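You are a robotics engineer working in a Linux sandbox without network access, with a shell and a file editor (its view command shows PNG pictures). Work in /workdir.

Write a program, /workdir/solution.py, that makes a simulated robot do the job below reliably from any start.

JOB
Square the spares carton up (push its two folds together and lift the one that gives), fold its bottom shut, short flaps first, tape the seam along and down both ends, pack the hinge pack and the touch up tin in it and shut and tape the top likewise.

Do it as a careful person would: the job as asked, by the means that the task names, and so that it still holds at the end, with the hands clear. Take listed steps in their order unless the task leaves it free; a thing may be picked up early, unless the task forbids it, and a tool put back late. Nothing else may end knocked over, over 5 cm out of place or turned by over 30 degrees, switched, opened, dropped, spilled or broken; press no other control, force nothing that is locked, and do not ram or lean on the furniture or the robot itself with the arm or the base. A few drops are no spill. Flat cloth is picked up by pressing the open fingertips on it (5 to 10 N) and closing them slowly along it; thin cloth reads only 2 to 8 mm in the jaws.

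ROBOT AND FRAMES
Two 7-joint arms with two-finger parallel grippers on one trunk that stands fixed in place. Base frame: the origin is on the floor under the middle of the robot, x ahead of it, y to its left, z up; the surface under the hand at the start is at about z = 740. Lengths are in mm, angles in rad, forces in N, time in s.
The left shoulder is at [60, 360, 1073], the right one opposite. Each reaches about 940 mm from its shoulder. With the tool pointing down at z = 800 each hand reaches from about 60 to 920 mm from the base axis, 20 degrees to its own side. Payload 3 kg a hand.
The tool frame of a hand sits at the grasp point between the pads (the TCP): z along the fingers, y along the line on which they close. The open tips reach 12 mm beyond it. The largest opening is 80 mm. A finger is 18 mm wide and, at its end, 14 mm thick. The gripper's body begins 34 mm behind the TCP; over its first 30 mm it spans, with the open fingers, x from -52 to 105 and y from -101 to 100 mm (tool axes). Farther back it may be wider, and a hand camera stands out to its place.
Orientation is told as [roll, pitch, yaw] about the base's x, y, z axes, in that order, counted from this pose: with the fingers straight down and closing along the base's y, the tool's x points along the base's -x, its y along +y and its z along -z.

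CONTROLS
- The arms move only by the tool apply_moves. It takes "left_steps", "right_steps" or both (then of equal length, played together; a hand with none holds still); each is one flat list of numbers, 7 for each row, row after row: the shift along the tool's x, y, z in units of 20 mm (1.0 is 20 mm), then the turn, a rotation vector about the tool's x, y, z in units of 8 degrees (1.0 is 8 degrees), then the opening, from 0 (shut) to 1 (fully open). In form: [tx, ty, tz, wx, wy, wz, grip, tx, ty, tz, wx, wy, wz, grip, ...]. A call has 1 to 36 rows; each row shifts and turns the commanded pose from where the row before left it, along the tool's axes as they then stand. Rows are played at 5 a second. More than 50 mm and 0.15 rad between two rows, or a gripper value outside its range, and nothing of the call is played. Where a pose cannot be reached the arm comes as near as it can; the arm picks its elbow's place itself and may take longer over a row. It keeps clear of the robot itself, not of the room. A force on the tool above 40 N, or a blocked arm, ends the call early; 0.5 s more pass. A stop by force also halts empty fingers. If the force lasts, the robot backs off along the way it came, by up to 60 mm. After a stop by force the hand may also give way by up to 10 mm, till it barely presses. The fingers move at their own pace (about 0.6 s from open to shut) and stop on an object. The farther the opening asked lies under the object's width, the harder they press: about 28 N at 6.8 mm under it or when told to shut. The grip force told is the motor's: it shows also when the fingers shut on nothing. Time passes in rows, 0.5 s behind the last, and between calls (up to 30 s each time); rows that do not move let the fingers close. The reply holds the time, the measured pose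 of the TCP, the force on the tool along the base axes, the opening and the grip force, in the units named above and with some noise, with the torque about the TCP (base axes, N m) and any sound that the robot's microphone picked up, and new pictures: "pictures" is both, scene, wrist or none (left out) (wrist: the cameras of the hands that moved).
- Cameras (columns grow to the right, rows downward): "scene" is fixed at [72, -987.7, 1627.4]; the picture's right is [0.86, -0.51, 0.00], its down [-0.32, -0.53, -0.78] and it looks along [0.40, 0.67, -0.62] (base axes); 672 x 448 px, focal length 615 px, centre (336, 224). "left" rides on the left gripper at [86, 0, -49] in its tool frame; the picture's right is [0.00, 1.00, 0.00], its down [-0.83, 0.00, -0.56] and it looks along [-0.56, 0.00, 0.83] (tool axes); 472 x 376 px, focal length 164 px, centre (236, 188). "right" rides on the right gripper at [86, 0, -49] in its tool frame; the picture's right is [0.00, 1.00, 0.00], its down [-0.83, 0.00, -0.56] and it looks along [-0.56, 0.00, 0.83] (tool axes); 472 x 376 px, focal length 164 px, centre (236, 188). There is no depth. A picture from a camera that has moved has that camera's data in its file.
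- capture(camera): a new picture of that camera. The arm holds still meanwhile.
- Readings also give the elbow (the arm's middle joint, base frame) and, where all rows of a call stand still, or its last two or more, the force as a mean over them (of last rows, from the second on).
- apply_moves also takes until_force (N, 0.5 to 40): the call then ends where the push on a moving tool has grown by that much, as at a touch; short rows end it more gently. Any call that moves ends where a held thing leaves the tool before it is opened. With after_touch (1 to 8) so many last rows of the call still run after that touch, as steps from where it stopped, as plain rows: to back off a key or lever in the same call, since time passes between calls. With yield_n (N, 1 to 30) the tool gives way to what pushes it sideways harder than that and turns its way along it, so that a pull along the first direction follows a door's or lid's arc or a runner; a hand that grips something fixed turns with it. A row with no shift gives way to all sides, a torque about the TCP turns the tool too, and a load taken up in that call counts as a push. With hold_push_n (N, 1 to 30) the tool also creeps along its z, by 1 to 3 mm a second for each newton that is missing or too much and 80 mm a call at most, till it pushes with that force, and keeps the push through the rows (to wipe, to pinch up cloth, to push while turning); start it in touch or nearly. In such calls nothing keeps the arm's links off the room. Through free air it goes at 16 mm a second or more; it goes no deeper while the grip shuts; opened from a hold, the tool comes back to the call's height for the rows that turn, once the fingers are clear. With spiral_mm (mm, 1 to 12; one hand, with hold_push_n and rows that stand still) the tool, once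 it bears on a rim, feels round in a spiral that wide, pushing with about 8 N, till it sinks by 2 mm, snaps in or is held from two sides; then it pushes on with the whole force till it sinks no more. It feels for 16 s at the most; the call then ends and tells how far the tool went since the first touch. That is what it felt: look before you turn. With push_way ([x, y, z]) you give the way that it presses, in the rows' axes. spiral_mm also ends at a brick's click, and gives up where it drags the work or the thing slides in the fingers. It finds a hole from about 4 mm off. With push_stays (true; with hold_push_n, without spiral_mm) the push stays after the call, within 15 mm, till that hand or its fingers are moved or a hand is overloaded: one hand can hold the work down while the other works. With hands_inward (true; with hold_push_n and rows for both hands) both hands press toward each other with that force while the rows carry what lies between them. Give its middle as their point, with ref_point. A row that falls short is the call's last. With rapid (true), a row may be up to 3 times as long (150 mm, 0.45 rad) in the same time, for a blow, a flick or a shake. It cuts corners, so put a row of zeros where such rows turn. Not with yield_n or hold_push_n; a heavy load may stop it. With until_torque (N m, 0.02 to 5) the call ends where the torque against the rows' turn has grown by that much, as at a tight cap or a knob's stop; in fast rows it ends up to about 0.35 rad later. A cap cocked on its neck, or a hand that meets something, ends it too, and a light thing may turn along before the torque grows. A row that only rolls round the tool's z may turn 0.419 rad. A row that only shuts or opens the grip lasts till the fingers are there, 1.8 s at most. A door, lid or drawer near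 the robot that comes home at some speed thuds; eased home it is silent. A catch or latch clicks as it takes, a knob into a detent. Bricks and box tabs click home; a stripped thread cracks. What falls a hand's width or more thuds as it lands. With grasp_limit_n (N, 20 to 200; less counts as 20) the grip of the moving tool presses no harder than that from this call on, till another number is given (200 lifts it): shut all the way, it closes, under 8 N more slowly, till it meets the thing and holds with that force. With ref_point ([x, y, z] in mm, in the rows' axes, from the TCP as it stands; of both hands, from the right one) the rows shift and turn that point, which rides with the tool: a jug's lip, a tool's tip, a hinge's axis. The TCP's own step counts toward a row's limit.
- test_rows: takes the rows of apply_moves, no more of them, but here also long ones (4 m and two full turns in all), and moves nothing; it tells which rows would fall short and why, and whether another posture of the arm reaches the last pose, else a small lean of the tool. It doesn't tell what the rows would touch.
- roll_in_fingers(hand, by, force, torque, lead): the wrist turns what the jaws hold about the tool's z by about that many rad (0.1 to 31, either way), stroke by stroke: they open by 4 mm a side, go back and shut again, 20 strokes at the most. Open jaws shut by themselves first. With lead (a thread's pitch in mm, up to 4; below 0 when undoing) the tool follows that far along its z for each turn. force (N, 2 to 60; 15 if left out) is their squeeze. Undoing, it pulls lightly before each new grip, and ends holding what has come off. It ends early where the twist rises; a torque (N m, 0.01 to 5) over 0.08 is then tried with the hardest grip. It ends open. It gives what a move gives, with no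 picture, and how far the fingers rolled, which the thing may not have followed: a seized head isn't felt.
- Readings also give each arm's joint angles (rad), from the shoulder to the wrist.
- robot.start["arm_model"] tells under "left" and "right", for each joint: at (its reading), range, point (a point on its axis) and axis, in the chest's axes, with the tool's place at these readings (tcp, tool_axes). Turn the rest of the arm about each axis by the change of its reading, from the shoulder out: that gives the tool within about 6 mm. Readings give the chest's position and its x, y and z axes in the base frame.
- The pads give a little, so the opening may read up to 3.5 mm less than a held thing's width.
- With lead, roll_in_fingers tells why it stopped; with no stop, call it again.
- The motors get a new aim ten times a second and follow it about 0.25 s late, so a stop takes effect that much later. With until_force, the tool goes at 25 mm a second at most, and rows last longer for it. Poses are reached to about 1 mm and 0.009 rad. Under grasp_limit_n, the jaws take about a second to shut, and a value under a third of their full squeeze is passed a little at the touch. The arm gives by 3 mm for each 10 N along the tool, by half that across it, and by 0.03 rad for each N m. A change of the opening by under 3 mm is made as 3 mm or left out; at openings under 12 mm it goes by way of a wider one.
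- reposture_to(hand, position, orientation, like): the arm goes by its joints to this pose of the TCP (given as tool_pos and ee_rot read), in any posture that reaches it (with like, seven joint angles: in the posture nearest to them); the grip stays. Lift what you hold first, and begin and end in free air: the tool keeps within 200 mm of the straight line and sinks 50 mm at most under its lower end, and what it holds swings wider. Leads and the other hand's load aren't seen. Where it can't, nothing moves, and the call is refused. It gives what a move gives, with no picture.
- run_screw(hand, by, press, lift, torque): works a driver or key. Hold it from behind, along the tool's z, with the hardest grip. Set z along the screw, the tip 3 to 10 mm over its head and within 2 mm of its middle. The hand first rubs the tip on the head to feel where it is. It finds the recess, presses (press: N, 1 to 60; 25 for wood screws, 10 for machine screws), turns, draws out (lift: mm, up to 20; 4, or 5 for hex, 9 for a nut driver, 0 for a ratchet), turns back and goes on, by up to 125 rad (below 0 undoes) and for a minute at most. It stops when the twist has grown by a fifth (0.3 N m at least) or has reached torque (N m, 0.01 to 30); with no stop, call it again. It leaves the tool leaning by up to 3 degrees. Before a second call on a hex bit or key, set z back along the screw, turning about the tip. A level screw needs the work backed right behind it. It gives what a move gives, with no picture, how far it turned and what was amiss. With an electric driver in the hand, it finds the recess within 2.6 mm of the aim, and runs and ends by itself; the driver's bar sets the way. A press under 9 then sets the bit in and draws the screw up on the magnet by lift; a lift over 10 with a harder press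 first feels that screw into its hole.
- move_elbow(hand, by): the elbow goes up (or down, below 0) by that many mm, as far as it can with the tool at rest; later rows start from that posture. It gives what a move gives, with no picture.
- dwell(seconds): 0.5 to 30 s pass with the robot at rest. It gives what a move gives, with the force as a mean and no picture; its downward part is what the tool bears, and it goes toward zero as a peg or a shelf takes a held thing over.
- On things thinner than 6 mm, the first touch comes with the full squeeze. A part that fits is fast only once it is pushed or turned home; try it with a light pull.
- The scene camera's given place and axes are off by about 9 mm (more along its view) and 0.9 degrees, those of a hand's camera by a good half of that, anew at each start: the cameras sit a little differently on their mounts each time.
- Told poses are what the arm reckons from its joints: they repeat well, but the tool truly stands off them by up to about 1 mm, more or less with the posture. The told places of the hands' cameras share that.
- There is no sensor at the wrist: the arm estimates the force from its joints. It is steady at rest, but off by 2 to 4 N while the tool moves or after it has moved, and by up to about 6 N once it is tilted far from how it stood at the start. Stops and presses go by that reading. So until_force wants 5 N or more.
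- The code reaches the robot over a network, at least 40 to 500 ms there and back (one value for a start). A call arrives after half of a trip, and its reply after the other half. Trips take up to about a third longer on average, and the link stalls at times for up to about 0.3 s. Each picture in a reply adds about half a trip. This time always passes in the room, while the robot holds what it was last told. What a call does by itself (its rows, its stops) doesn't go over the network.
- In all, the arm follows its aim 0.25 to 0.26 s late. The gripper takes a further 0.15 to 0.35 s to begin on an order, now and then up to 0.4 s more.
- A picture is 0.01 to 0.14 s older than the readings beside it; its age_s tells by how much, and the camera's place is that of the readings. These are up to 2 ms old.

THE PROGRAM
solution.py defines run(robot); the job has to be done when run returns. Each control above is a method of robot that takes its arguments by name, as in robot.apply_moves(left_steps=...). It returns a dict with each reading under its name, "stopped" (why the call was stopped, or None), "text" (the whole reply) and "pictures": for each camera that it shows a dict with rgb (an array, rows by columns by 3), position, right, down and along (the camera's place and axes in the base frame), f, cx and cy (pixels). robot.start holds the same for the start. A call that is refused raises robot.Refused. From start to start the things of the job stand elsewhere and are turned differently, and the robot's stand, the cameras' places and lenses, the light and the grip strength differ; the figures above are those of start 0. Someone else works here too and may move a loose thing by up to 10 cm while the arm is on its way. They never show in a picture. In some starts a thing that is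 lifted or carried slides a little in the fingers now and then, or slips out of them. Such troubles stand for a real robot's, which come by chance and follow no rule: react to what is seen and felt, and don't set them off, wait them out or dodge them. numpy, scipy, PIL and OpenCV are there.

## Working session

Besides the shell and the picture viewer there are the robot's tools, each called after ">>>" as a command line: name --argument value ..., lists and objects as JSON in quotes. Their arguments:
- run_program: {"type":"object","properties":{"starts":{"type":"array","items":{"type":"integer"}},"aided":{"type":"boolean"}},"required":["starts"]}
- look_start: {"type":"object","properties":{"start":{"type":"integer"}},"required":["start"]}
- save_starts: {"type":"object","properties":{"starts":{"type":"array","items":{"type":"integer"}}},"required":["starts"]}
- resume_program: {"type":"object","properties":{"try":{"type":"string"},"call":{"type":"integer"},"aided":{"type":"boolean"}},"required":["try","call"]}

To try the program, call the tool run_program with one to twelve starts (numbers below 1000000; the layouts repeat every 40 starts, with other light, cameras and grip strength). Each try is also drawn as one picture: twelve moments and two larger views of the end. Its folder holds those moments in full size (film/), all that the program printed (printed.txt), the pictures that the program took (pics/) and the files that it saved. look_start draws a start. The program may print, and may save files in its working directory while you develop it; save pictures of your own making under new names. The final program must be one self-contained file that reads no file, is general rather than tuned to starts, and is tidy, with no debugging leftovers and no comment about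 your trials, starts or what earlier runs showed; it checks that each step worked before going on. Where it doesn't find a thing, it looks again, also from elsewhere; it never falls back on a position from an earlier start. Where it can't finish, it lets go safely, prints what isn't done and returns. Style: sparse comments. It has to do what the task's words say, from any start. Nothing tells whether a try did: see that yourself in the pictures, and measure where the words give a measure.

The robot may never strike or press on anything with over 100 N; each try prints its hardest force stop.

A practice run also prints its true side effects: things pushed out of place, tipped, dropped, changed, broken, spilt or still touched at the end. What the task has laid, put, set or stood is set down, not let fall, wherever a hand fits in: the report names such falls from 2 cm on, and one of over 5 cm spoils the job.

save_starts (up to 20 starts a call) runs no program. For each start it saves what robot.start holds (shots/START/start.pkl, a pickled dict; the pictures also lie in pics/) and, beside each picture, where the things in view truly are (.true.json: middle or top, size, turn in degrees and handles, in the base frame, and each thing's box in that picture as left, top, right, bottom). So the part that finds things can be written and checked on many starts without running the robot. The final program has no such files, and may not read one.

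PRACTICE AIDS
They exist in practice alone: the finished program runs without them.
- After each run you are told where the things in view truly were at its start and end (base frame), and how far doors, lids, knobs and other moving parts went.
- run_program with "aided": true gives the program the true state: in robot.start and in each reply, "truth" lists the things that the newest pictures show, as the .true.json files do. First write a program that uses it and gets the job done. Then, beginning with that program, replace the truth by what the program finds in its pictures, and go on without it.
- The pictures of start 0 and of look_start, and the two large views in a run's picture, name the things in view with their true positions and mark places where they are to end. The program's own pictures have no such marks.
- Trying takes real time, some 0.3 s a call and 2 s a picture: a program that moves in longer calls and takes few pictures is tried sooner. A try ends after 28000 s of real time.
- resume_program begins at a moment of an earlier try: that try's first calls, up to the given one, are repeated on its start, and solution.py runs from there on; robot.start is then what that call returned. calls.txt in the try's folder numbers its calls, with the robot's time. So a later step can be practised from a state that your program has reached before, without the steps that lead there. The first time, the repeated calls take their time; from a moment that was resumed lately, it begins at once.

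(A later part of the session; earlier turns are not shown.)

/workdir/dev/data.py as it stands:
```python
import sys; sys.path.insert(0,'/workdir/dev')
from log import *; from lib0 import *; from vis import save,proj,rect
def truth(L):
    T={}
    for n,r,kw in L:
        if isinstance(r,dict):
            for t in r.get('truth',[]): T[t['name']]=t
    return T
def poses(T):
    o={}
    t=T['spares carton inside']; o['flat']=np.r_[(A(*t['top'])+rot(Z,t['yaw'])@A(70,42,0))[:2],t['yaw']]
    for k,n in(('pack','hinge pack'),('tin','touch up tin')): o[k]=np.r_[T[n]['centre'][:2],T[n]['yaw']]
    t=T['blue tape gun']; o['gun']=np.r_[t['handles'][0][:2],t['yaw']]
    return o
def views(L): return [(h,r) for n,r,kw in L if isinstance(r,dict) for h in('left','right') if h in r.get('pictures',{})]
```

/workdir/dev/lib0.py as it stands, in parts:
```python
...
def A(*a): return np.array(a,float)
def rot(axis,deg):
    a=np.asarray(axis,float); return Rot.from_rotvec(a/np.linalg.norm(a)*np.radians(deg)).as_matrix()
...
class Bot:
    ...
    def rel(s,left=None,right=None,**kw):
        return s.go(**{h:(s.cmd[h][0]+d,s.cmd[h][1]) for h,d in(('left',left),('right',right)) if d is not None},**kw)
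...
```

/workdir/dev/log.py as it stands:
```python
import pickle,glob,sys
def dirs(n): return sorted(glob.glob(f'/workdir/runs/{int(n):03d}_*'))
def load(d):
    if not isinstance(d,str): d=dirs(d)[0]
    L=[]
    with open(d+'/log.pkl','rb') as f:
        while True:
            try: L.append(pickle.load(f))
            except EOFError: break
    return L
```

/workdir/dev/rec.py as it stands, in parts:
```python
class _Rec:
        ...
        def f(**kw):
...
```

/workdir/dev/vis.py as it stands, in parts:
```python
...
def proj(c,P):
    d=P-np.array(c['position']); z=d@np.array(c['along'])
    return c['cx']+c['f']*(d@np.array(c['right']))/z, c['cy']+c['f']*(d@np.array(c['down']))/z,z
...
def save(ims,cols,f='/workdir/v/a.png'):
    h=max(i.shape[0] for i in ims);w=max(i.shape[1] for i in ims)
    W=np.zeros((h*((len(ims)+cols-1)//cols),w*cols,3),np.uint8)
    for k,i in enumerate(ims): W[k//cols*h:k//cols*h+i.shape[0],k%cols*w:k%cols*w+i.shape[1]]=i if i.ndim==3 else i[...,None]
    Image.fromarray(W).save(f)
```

View /workdir/v/a.png

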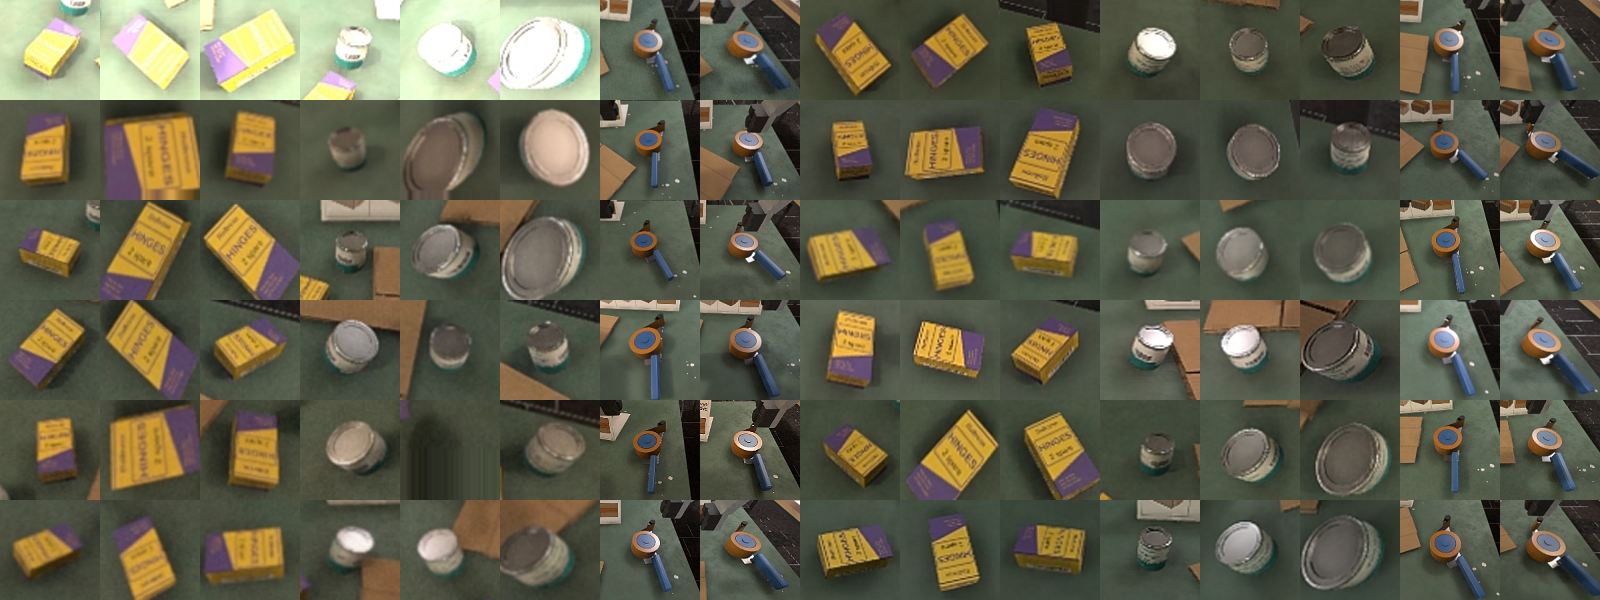

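```bash
cd /workdir; python3 - <<'E'
import sys; sys.path.insert(0,'dev')
from data import *; import cv2
o=[]
for s in range(40):
    S=pickle.load(open(f'shots/{s}/start.pkl','rb'))
    o.append(f"{s}:{np.median(S['pictures']['left']['rgb']):.0f}/{np.median(S['pictures']['right']['rgb']):.0f}"+(str(S['left_tool_pos']) if S['left_tool_pos'][1]>420 or s==35 else ''))
print(' '.join(o))
for d in dirs(39):
    L=load(d); P=poses(truth(L)); o=d[-2:]
    for h in('left','right'):
        c=L[2][1]['pictures'][h]
        def col(p):
            u,v,_=proj(c,p); ok=(u>0)&(u<471)&(v>0)&(v<375); return np.median(c['rgb'][v[ok].astype(int),u[ok].astype(int)],0)
        g=np.random.rand(3000,3)
        o+=f"  T{col(A(500,-300,740)+g*A(350,650,0)).round()} C{col(A(*P['flat'][:2],752)+(g-.5)*A(150,150,0)).round()}"
    print(o)
L=load(dirs(39)[0]); save([r['pictures']['left']['rgb'][::-1,::-1] for n,r,k in L],3)
E
```

```text
0:86/95 1:65/78 2:73/87 3:80/79 4:79/87 5:80/75 6:69/76 7:103/74 8:73/80 9:77/83 10:84/82 11:76/75 12:94/80 13:73/67 14:96/116 15:81/73 16:70/57 17:94/76 18:91/84 19:69/79 20:77/88 21:87/89 22:79/74 23:84/75 24:75/68 25:65/72 26:73/70 27:78/70 28:89/75 29:77/78 30:81/77 31:66/73 32:72/64[541.5, 422.8, 1041.5] 33:71/69 34:71/73 35:214/84[565.4, 214.6, 1021.8] 36:67/80[307.1, 699.1, 991.9] 37:88/80 38:74/87 39:74/80
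35  T[217. 229. 181.] C[254. 248. 170.]  T[106. 112.  87.] C[157. 122.  81.]
40  T[77. 81. 60.] C[131.  95.  59.]  T[86. 94. 74.] C[141. 106.  71.]
43  T[87. 87. 68.] C[139. 100.  65.]  T[87. 92. 73.] C[142. 106.  71.]
47  T[75. 77. 62.] C[125.  90.  61.]  T[75. 80. 64.] C[123.  92.  62.]
56  T[83. 89. 69.] C[137. 102.  68.]  T[89. 94. 72.] C[147. 109.  72.]
58  T[85. 94. 74.] C[139. 107.  71.]  T[101. 109.  84.] C[160. 123.  80.]
61  T[82. 89. 68.] C[137. 103.  69.]  T[ 98. 103.  80.] C[157. 118.  80.]
71  T[96. 99. 81.] C[156. 113.  79.]  T[112. 120.  98.] C[171. 133.  94.]
72  T[88. 88. 63.] C[139.  99.  63.]  T[95. 97. 68.] C[156. 111.  70.]
73  T[66. 74. 56.] C[116.  87.  56.]  T[ 95. 102.  76.] C[157. 118.  76.]
74  T[78. 79. 61.] C[103.  74.  48.]  T[93. 99. 81.] C[121.  92.  63.]
78  T[71. 81. 66.] C[125.  97.  67.]  T[83. 90. 70.] C[140. 106.  70.]
```

View /workdir/v/a.png

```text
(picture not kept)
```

```bash
cd /workdir; python3 - <<'E'
import sys; sys.path.insert(0,'dev')
from data import *; import cv2
def chroma(rgb):
    l=np.log(cv2.GaussianBlur(rgb.astype('f4'),(0,0),.8)+6); return np.dstack([l[...,0]-l[...,1],l[...,1]-l[...,2],l[...,1]])
H={k:[] for k in('table','flat','pack','tin','gun','floor','box','all')}
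for d in dirs(39)[1:]:
    L=load(d); P=poses(truth(L)); ref={}
    def col(c,f,p):
        u,v,z=proj(c,p); ok=(u>0)&(u<471)&(v>0)&(v<240)&(z>0); return f[v[ok].astype(int),u[ok].astype(int)]
    g=np.random.rand(1500,3)
    for h in('left','right'):
        c=L[2][1]['pictures'][h]; ref[h]=np.median(col(c,chroma(c['rgb']),A(500,-600,740)+g*A(350,1000,0)),0)
    for h,r in views(L):
        c=r['pictures'][h]; f=chroma(c['rgb'])-ref[h]
        def at(k,z,sz,o=(0,0)): return A(*P[k][:2],z)+((g-.5)*A(*sz,0)+A(*o,0))@rot(Z,P[k][2]).T
        H['flat'].append(col(c,f,at('flat',752,(300,200)))); H['pack'].append(col(c,f,at('pack',765,(40,80)))); H['tin'].append(col(c,f,at('tin',780,(36,36))))
        H['gun'].append(col(c,f,at('gun',790,(70,70),(130,27))));H['gun'].append(col(c,f,at('gun',770,(100,14))))
        p=A(500,-300,740)+g*A(330,600,0); ok=np.hypot(*(p[:,:2]-P['flat'][:2]).T)>215
        for k in('pack','tin'): ok&=np.hypot(*(p[:,:2]-P[k][:2]).T)>110
        H['table'].append(col(c,f,p[ok])); H['floor'].append(col(c,f,A(300,-300,740)+g*A(100,600,0)))
        H['all'].append(f[::5,::5].reshape(-1,3))
L=load(29); ref={h:np.median(col(L[1][1]['pictures'][h],chroma(L[1][1]['pictures'][h]['rgb']),A(500,160 if h=='left' else -260,740)+g*A(300,50,0)),0) for h in('left','right')}
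for h,r in views(L)[6:]:
    T={t['name']:t for t in r['truth']}
    if 'spares carton back wall' in T and 'spares carton' in T:
        o=(A(*T['spares carton']['centre'])+A(*T['spares carton back wall']['centre']))/2
        c=r['pictures'][h]; H['box'].append(col(c,chroma(c['rgb'])-ref[h],o+(g-.5)*A(120,120,90)))
ims=[]
for k,v in H.items():
    v=np.vstack(v); h=np.histogram2d(-v[:,1],v[:,0],400,[[-1.25,.75],[-1,1]])[0]
    im=cv2.applyColorMap((255*np.log1p(h)/np.log1p(h.max())).astype('u1'),cv2.COLORMAP_TURBO)[...,::-1].copy()
    im[10::40]=im[10::40]//2+60; im[:,::40]=im[:,::40]//2+60; im[250]=im[:,200]=200; cv2.putText(im,k,(5,15),0,.6,(255,255,255)); ims.append(im)
    print(k,np.percentile(v,[3,50,97],axis=0).T.round(2).tolist())
save(ims,4)
E
```

```text
table [[-0.07, -0.03, 0.03], [-0.06, -0.01, 0.02], [-0.38, -0.03, 0.13]]
flat [[0.32, 0.34, 0.36], [0.15, 0.18, 0.21], [-0.23, 0.09, 0.27]]
pack [[0.26, 0.31, 0.35], [-0.54, 0.54, 0.9], [-0.41, 0.35, 0.64]]
tin [[0.05, 0.13, 0.19], [-0.21, -0.09, 0.0], [-0.19, 0.27, 1.03]]
gun [[-0.42, -0.2, 0.49], [-0.56, -0.48, 0.42], [-0.76, -0.09, 0.49]]
floor [[0.1, 0.18, 0.25], [-0.19, -0.1, -0.03], [-1.57, -1.02, -0.28]]
box [[0.13, 0.38, 0.53], [-0.03, 0.21, 0.42], [-1.99, -0.32, 0.17]]
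all [[-0.06, 0.14, 0.35], [-0.18, -0.05, 0.2], [-1.46, -0.08, 0.61]]
```

View /workdir/v/a.png

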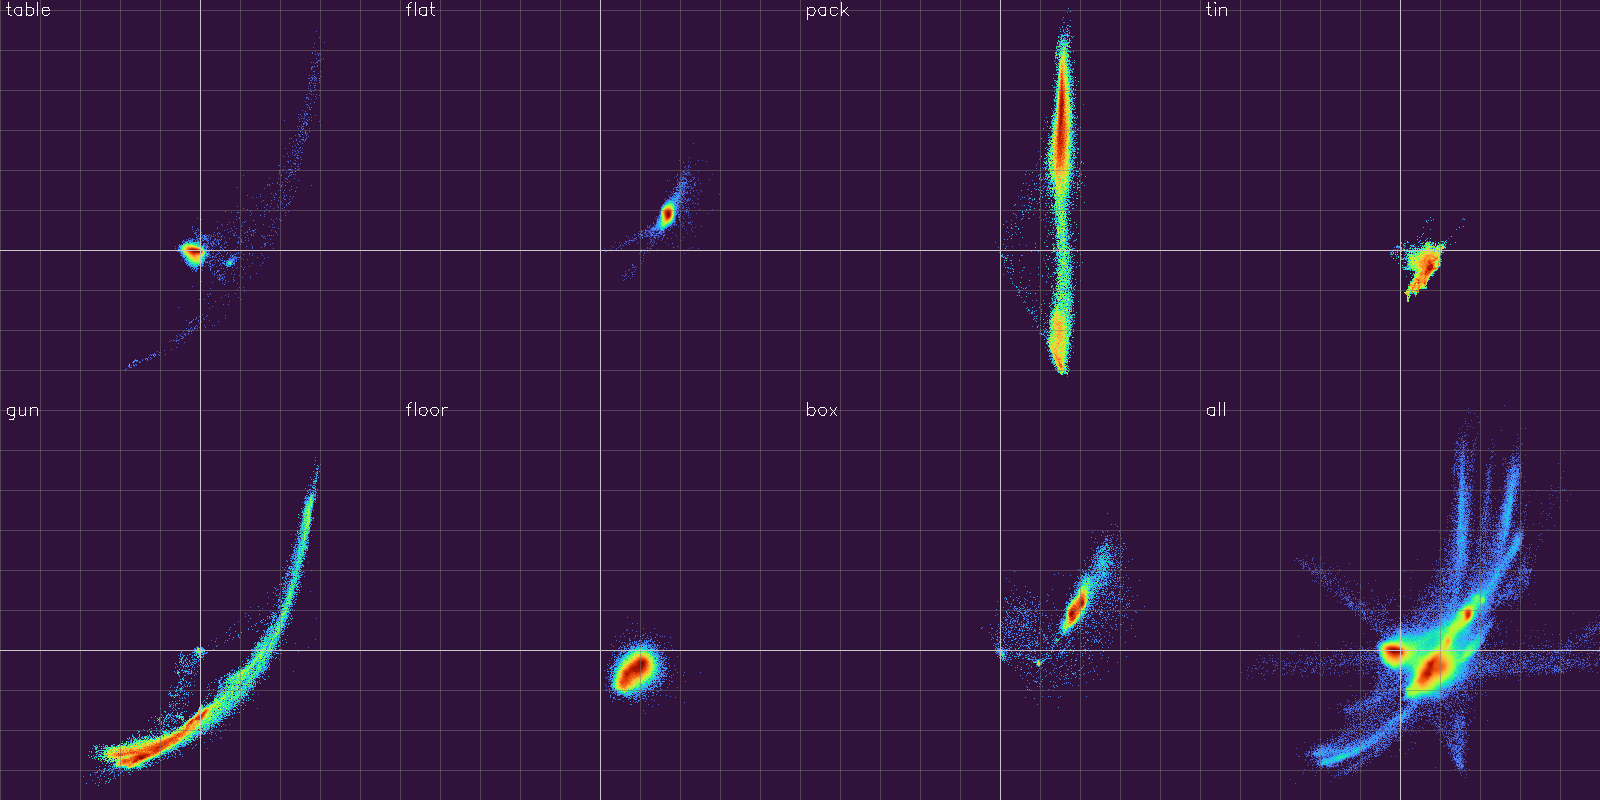

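```bash
cd /workdir
python3 - <<'E'
import sys; sys.path.insert(0,'dev')
from data import *; from kin import Arm
for n in(29,34):
    L=load(n)
    for i,(nm,r,kw) in enumerate(L):
        if not isinstance(r,dict) or 'left_joint angles' not in r: continue
        o=''
        for h in('left','right'):
            p,R,P,Ax=Arm(h).fk(r[h+'_joint angles'])
            if min(P[4:7,2])<(905 if n==29 else 893): o+=f" {h[0]} tcp{p.round()} w{P[5].round()} j7{P[6].round()} el{P[3].round()}"
        if o: print(n,i,o)
E
```

```text
29 2  l tcp[651. 155. 753.] w[575. 228. 952.] j7[651. 169. 853.] el[ 343.  367. 1237.] r tcp[ 650. -215.  760.] w[ 563. -257.  964.] j7[ 650. -229.  859.] el[ 324. -337. 1264.]
29 3  l tcp[651. 150. 753.] w[576. 222. 953.] j7[652. 163. 852.] el[ 343.  363. 1236.] r tcp[ 651. -209.  761.] w[ 565. -251.  964.] j7[ 651. -223.  860.] el[ 324. -333. 1264.]
29 4  l tcp[650. 145. 753.] w[576. 219. 952.] j7[651. 159. 852.] el[ 344.  361. 1235.] r tcp[ 650. -204.  772.] w[ 564. -247.  975.] j7[ 650. -218.  871.] el[ 319. -333. 1270.]
29 5  l tcp[650. 145. 753.] w[576. 219. 952.] j7[651. 159. 852.] el[ 344.  361. 1235.] r tcp[ 650. -205.  761.] w[ 564. -248.  964.] j7[ 650. -219.  860.] el[ 324. -333. 1263.]
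29 6  l tcp[651. 155. 753.] w[575. 228. 952.] j7[651. 169. 853.] el[ 343.  367. 1237.] r tcp[ 650. -215.  761.] w[ 564. -257.  964.] j7[ 650. -229.  860.] el[ 324. -338. 1264.]
29 7  l tcp[651. 150. 753.] w[576. 223. 952.] j7[651. 164. 852.] el[ 343.  364. 1236.] r tcp[ 650. -222.  760.] w[ 563. -263.  964.] j7[ 650. -235.  859.] el[ 324. -341. 1265.]
29 8  l tcp[652. 144. 753.] w[577. 216. 952.] j7[652. 156. 852.] el[ 344.  359. 1234.] r tcp[ 651. -215.  760.] w[ 565. -256.  963.] j7[ 651. -229.  859.] el[ 324. -336. 1264.]
29 9  l tcp[652. 143. 753.] w[578. 215. 953.] j7[652. 155. 852.] el[ 344.  358. 1234.] r tcp[ 650. -215.  772.] w[ 563. -254.  976.] j7[ 650. -228.  872.] el[ 318. -333. 1272.]
29 10  l tcp[652. 143. 753.] w[578. 215. 953.] j7[652. 155. 852.] el[ 344.  358. 1234.] r tcp[ 651. -212.  785.] w[ 564. -253.  988.] j7[ 651. -226.  884.] el[ 312. -334. 1279.]
29 11  l tcp[653. 142. 754.] w[578. 215. 953.] j7[653. 155. 853.] el[ 344.  358. 1234.] r tcp[ 650. -210.  796.] w[ 563. -251. 1000.] j7[ 650. -224.  895.] el[ 307. -334. 1285.]
29 12  l tcp[651. 142. 753.] w[576. 215. 952.] j7[651. 155. 852.] el[ 344.  358. 1234.]
29 13  l tcp[651. 142. 753.] w[576. 215. 952.] j7[651. 155. 852.] el[ 344.  359. 1235.]
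29 14  l tcp[651. 143. 754.] w[575. 221. 950.] j7[651. 160. 852.] el[ 345.  367. 1233.]
29 15  l tcp[650. 143. 756.] w[566. 254. 933.] j7[650. 185. 847.] el[ 349.  429. 1209.]
29 16  l tcp[650. 143. 755.] w[564. 268. 921.] j7[650. 197. 839.] el[ 349.  462. 1187.]
29 17  l tcp[651. 143. 755.] w[568. 243. 938.] j7[651. 177. 849.] el[ 348.  407. 1219.]
29 18  l tcp[651. 141. 754.] w[574. 220. 950.] j7[651. 159. 852.] el[ 344.  366. 1233.]
29 19  l tcp[652. 145. 755.] w[565. 270. 921.] j7[652. 199. 840.] el[ 349.  462. 1187.]
29 20  l tcp[651. 147. 754.] w[564. 273. 919.] j7[651. 202. 838.] el[ 348.  468. 1183.]
29 21  l tcp[651. 143. 756.] w[564. 267. 922.] j7[651. 196. 840.] el[ 349.  460. 1188.]
29 22  l tcp[651. 143. 756.] w[564. 267. 922.] j7[651. 196. 840.] el[ 349.  460. 1188.]
29 25  l tcp[496. -22. 882.] w[290.  12. 964.] j7[396. -22. 882.] el[ 253.  218. 1296.]
29 26  l tcp[546. -23. 882.] w[339.  13. 963.] j7[446. -23. 883.] el[ 267.  224. 1286.]
29 27  l tcp[547. -22. 882.] w[340.  14. 963.] j7[447. -23. 882.] el[ 267.  224. 1286.]
29 68  r tcp[ 621. -371.  767.] w[ 534. -359.  975.] j7[ 621. -371.  867.] el[ 302. -341. 1291.]
29 69  r tcp[ 620. -371.  767.] w[ 534. -359.  975.] j7[ 620. -371.  867.] el[ 302. -341. 1291.]
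29 119  r tcp[ 620. -372.  788.] w[ 532. -356.  994.] j7[ 619. -371.  888.] el[ 290. -332. 1303.]
29 120  r tcp[ 619. -372.  768.] w[ 532. -356.  975.] j7[ 619. -372.  868.] el[ 301. -332. 1292.]
29 121  r tcp[ 620. -371.  768.] w[ 534. -356.  975.] j7[ 620. -372.  868.] el[ 301. -333. 1291.]
29 124  l tcp[567.  74. 885.] w[532. 281. 967.] j7[566. 174. 885.] el[ 308.  340. 1284.] r tcp[ 566. -112.  886.] w[ 532. -320.  966.] j7[ 566. -212.  886.] el[ 309. -380. 1284.]
29 125  l tcp[570.  68. 885.] w[531. 274. 967.] j7[568. 168. 886.] el[ 308.  337. 1284.] r tcp[ 565. -104.  885.] w[ 533. -311.  966.] j7[ 566. -204.  885.] el[ 310. -377. 1282.]
29 126  l tcp[675.  68. 890.] w[625. 274. 965.] j7[675. 168. 891.] el[ 345.  342. 1232.] r tcp[ 676. -103.  895.] w[ 626. -311.  965.] j7[ 676. -203.  894.] el[ 345. -376. 1231.]
29 127  l tcp[676.  75. 883.] w[627. 282. 956.] j7[676. 175. 883.] el[ 348.  345. 1226.] r tcp[ 675. -111.  884.] w[ 626. -318.  956.] j7[ 675. -211.  884.] el[ 348. -379. 1226.]
29 128  l tcp[675. 125. 904.] w[625. 332. 976.] j7[675. 225. 904.] el[ 338.  362. 1244.] r tcp[ 676. -162.  905.] w[ 625. -369.  976.] j7[ 676. -262.  904.] el[ 337. -394. 1242.]
34 13  l tcp[602.  60. 849.] w[553. 246. 967.] j7[602. 158. 872.] el[ 337.  466. 1210.] r tcp[603. -90. 850.] w[ 561. -274.  971.] j7[ 602. -187.  872.] el[ 322. -366. 1268.]
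34 16  l tcp[656.  62. 844.] w[599. 249. 955.] j7[656. 159. 866.] el[ 353.  452. 1185.] r tcp[549. -91. 845.] w[ 514. -275.  970.] j7[ 548. -188.  867.] el[ 305. -367. 1289.]
34 17  l tcp[650.  57. 861.] w[591. 244. 971.] j7[650. 155. 884.] el[ 347.  461. 1191.] r tcp[555. -88. 862.] w[ 518. -272.  986.] j7[ 555. -185.  884.] el[ 298. -365. 1297.]
34 20  l tcp[625.  57. 870.] w[566. 243. 982.] j7[625. 154. 893.] el[ 338.  480. 1196.]
34 21  l tcp[621.  57. 866.] w[563. 243. 978.] j7[620. 154. 889.] el[ 338.  482. 1194.] r tcp[584. -86. 866.] w[ 543. -270.  989.] j7[ 584. -183.  889.] el[ 306. -364. 1288.]
34 22  l tcp[617.  58. 862.] w[560. 243. 975.] j7[617. 155. 885.] el[ 338.  484. 1193.] r tcp[588. -87. 862.] w[ 547. -271.  984.] j7[ 589. -184.  885.] el[ 310. -365. 1283.]
34 23  l tcp[614.  59. 860.] w[558. 245. 973.] j7[614. 156. 882.] el[ 338.  485. 1191.] r tcp[591. -87. 860.] w[ 550. -272.  982.] j7[ 591. -185.  882.] el[ 313. -365. 1280.]
```

```bash
cd /workdir && ls && ls dev && cat dev/lib0.py && cat dev/rec.py && cat dev/mk.sh
```

```text
dev
pics
runs
shots
solution.py
start0
v
data.py
e1.py
e10.py
e11.py
e12.py
e13.py
e14.py
e15.py
e16.py
e17.py
e18.py
e19.py
e2.py
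e20.py
e21.py
e3.py
e4.py
e5.py
e6.py
e7.py
e8.py
e9.py
h1.py
h12.py
h3.py
h4.py
h7.py
kin.py
last.sh
lib0.py
log.py
mk.sh
mont.py
o.sh
plot.py
rec.py
s1.py
truth.py
vis.py
import numpy as np, json, pickle
from scipy.spatial.transform import Rotation as Rot
np.set_printoptions(precision=2,suppress=True,linewidth=200)
R0=np.diag([-1.,1.,-1.])
def A(*a): return np.array(a,float)
def rot(axis,deg):
    a=np.asarray(axis,float); return Rot.from_rotvec(a/np.linalg.norm(a)*np.radians(deg)).as_matrix()
def sin(d): return np.sin(np.radians(d))
def cos(d): return np.cos(np.radians(d))
X,Y,Z=np.eye(3)
def hull(g):
    w=40*g+13
    P=[(x,y,12) for x in(-9,9) for y in(-w,w)]+[(x,y,z) for x in(-22,22) for y in(-101,101) for z in(-36,-100)]
    P+=[(-52,y,z) for y in(-17,17) for z in(-44,-80)]+[(x,y,z) for x,z in((93,-49),(109,-68)) for y in(-15,15)]
    P+=[(50*cos(a),50*sin(a),z) for a in range(0,360,45) for z in(-110,-290)]+[(0,90,-130),(0,-90,-130)]
    return np.array(P,float)
class Bot:
    def __init__(s,robot):
        s.r=robot; s.last=robot.start; s.g={h:s.last[h+'_gripper_width']/80 for h in('left','right')}
        for h in s.g:
            if s.last[h+'_grasp_force']>5: s.g[h]=0.
        s.cmd={h:s.pose(h) for h in s.g}; s.n=0
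    def pose(s,h):
        return np.array(s.last[h+'_tool_pos']),Rot.from_euler('xyz',s.last[h+'_ee_rot']).as_matrix()@R0
    def F(s,h): return np.array(s.last[h+'_wrist_force'])
    def go(s,left=None,right=None,step=40,turn=.13,**kw):
        W={h:(w if isinstance(w,list) else [w]) for h,w in(('left',left),('right',right)) if w is not None}
        test=kw.pop('test',False); cur=dict(s.cmd) if test else s.cmd; rows={h:[] for h in W}
        for i in range(len(next(iter(W.values())))):
            n=1
            for h in W:
                p,R=W[h][i][:2]
                n=max(n,int(np.ceil(np.linalg.norm(p-cur[h][0])/step)),int(np.ceil(Rot.from_matrix(cur[h][1].T@R).magnitude()/turn)))
            for h in W:
                p,R=W[h][i][:2]
                if len(W[h][i])>2: s.g[h]=W[h][i][2]
                p0,Ra=cur[h]; w=Rot.from_matrix(Ra.T@R).as_rotvec()/n
                for k in range(n):
                    Rk=Ra@Rot.from_rotvec(w*k).as_matrix()
                    low=(hull(s.g[h])@(Rk@Rot.from_rotvec(w).as_matrix())[2]).min()+(p0+(p-p0)*(k+1)/n)[2]
                    assert low>737,f'{h} would hit the table {low} {p}'
                    rows[h].append([*(Rk.T@(p-p0)/n/20),*(np.degrees(w)/8),min(1,max(0,s.g[h]))])
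                cur[h]=(p,R)
        N=len(next(iter(rows.values())))
        pics=kw.pop('pictures',None)
        if test:
            r=s.r.test_rows(**{h+'_steps':[float(x) for r in rows[h][:36] for x in r] for h in rows}); s.n+=1; print('TEST',N,r['text'][:400]); return r
        for i in range(0,N,36):
            a={h+'_steps':[float(x) for r in rows[h][i:i+36] for x in r] for h in rows}
            if pics and i+36>=N: a['pictures']=pics
            s.last=s.r.apply_moves(**a,**kw); s.n+=1
            odd=[l for l in s.last['text'].split('\n') if not l.startswith(('clock','left_','right_','chest','stops so far','left joints allow','right joints allow'))]
            if odd: print(f'  [{s.n}]',' | '.join(odd).replace('the force on the tool changed by as much as was asked; the commanded pose now lies on the row\'s line, as far along as the tool got','touch')[:260])
            if s.last['stopped'] or 'out of reach' in s.last['text'] or 'hold_push_n' in kw or 'yield_n' in kw:
                for h in W: s.cmd[h]=s.pose(h)
                assert 'passed its limit' not in s.last['text']
                break
        return s.last
    def rel(s,left=None,right=None,**kw):
        return s.go(**{h:(s.cmd[h][0]+d,s.cmd[h][1]) for h,d in(('left',left),('right',right)) if d is not None},**kw)
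    def dwell(s,t): s.last=s.r.dwell(seconds=t); s.n+=1
    def pic(s,*cams):
        for c in cams: s.last=s.r.capture(camera=c); s.n+=1
    def grip(s,h,g,**kw): return s.go(**{h:(*s.cmd[h],g)},**kw)
    def q(s,h): return np.array(s.last[h+'_joint angles'])
    def T(s): return {t['name'].replace('spares carton ','').replace('spares carton','front wall'):t for t in s.last.get('truth',[])}
    def say(s,tag='',more=()):
        T=s.T(); o=f'#{s.n} {tag}'
        for h in('left','right'): o+=f" {h[0].upper()}{s.pose(h)[0].round(1)} F{s.F(h).round(1)}"
        o+=' '+' '.join(''.join(w[0] for w in k.split())+f"={t['now']:g}" for k,t in sorted(T.items()) if 'now' in t)
        for k in more:
            if k in T: o+=f"\n     {k} "+str({a:v for a,v in T[k].items() if a in('centre','yaw','tilt','axis','pivot','handles')})
        print(o)

class _Rec:
    """Development only: logs replies, and replays them up to the moment of a resume."""
    def __init__(s,robot,src):
        import pickle,zlib
        s._r=robot; s.Refused=robot.Refused; s._q=[]; s.start=robot.start; s._f=open('log.pkl','wb')
        if robot.start['clock']>0 and src!='/log.pkl':
            L=[]
            with open(src,'rb') as f:
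                while True:
                    try: L.append(pickle.load(f))
                    except EOFError: break
            k=min((abs(e[1].get('clock',-9)-robot.start['clock']),i) for i,e in enumerate(L) if isinstance(e[1],dict))
            print('REPLAY',k,len(L))
            s.start=L[0][1]; s._q=L[1:k[1]+1]
        pickle.dump(('start',s.start,{}),s._f)
    def __getattr__(s,name):
        import pickle
        def f(**kw):
            if s._q:
                n,r,kw0=s._q.pop(0)
                assert n==name,(n,name)
                kw=kw0
                if not s._q: print('REPLAY DONE')
            else:
                try: r=getattr(s._r,name)(**kw)
                except s.Refused as e: r=str(e)
            pickle.dump((name,r,kw),s._f); s._f.flush()
            if isinstance(r,str): raise s.Refused(r)
            return r
        return f
_run=run
def run(robot):
    import sys,traceback
    out=sys.stdout; sys.stdout=open('out.txt','w',buffering=1)
    try: _run(_Rec(robot,_SRC))
    except Exception: traceback.print_exc(file=sys.stdout); print('CRASH',file=out)
    finally: sys.stdout=out
# usage: mk.sh script.py [run number to replay from]
cd /workdir
cat dev/lib0.py dev/$1 > solution.py
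src=$( [ -n "$2" ] && ls -d /workdir/runs/$(printf %03d $2)_* )
echo "_SRC='$src/log.pkl'" >> solution.py; cat dev/rec.py >> solution.py; echo $src
```

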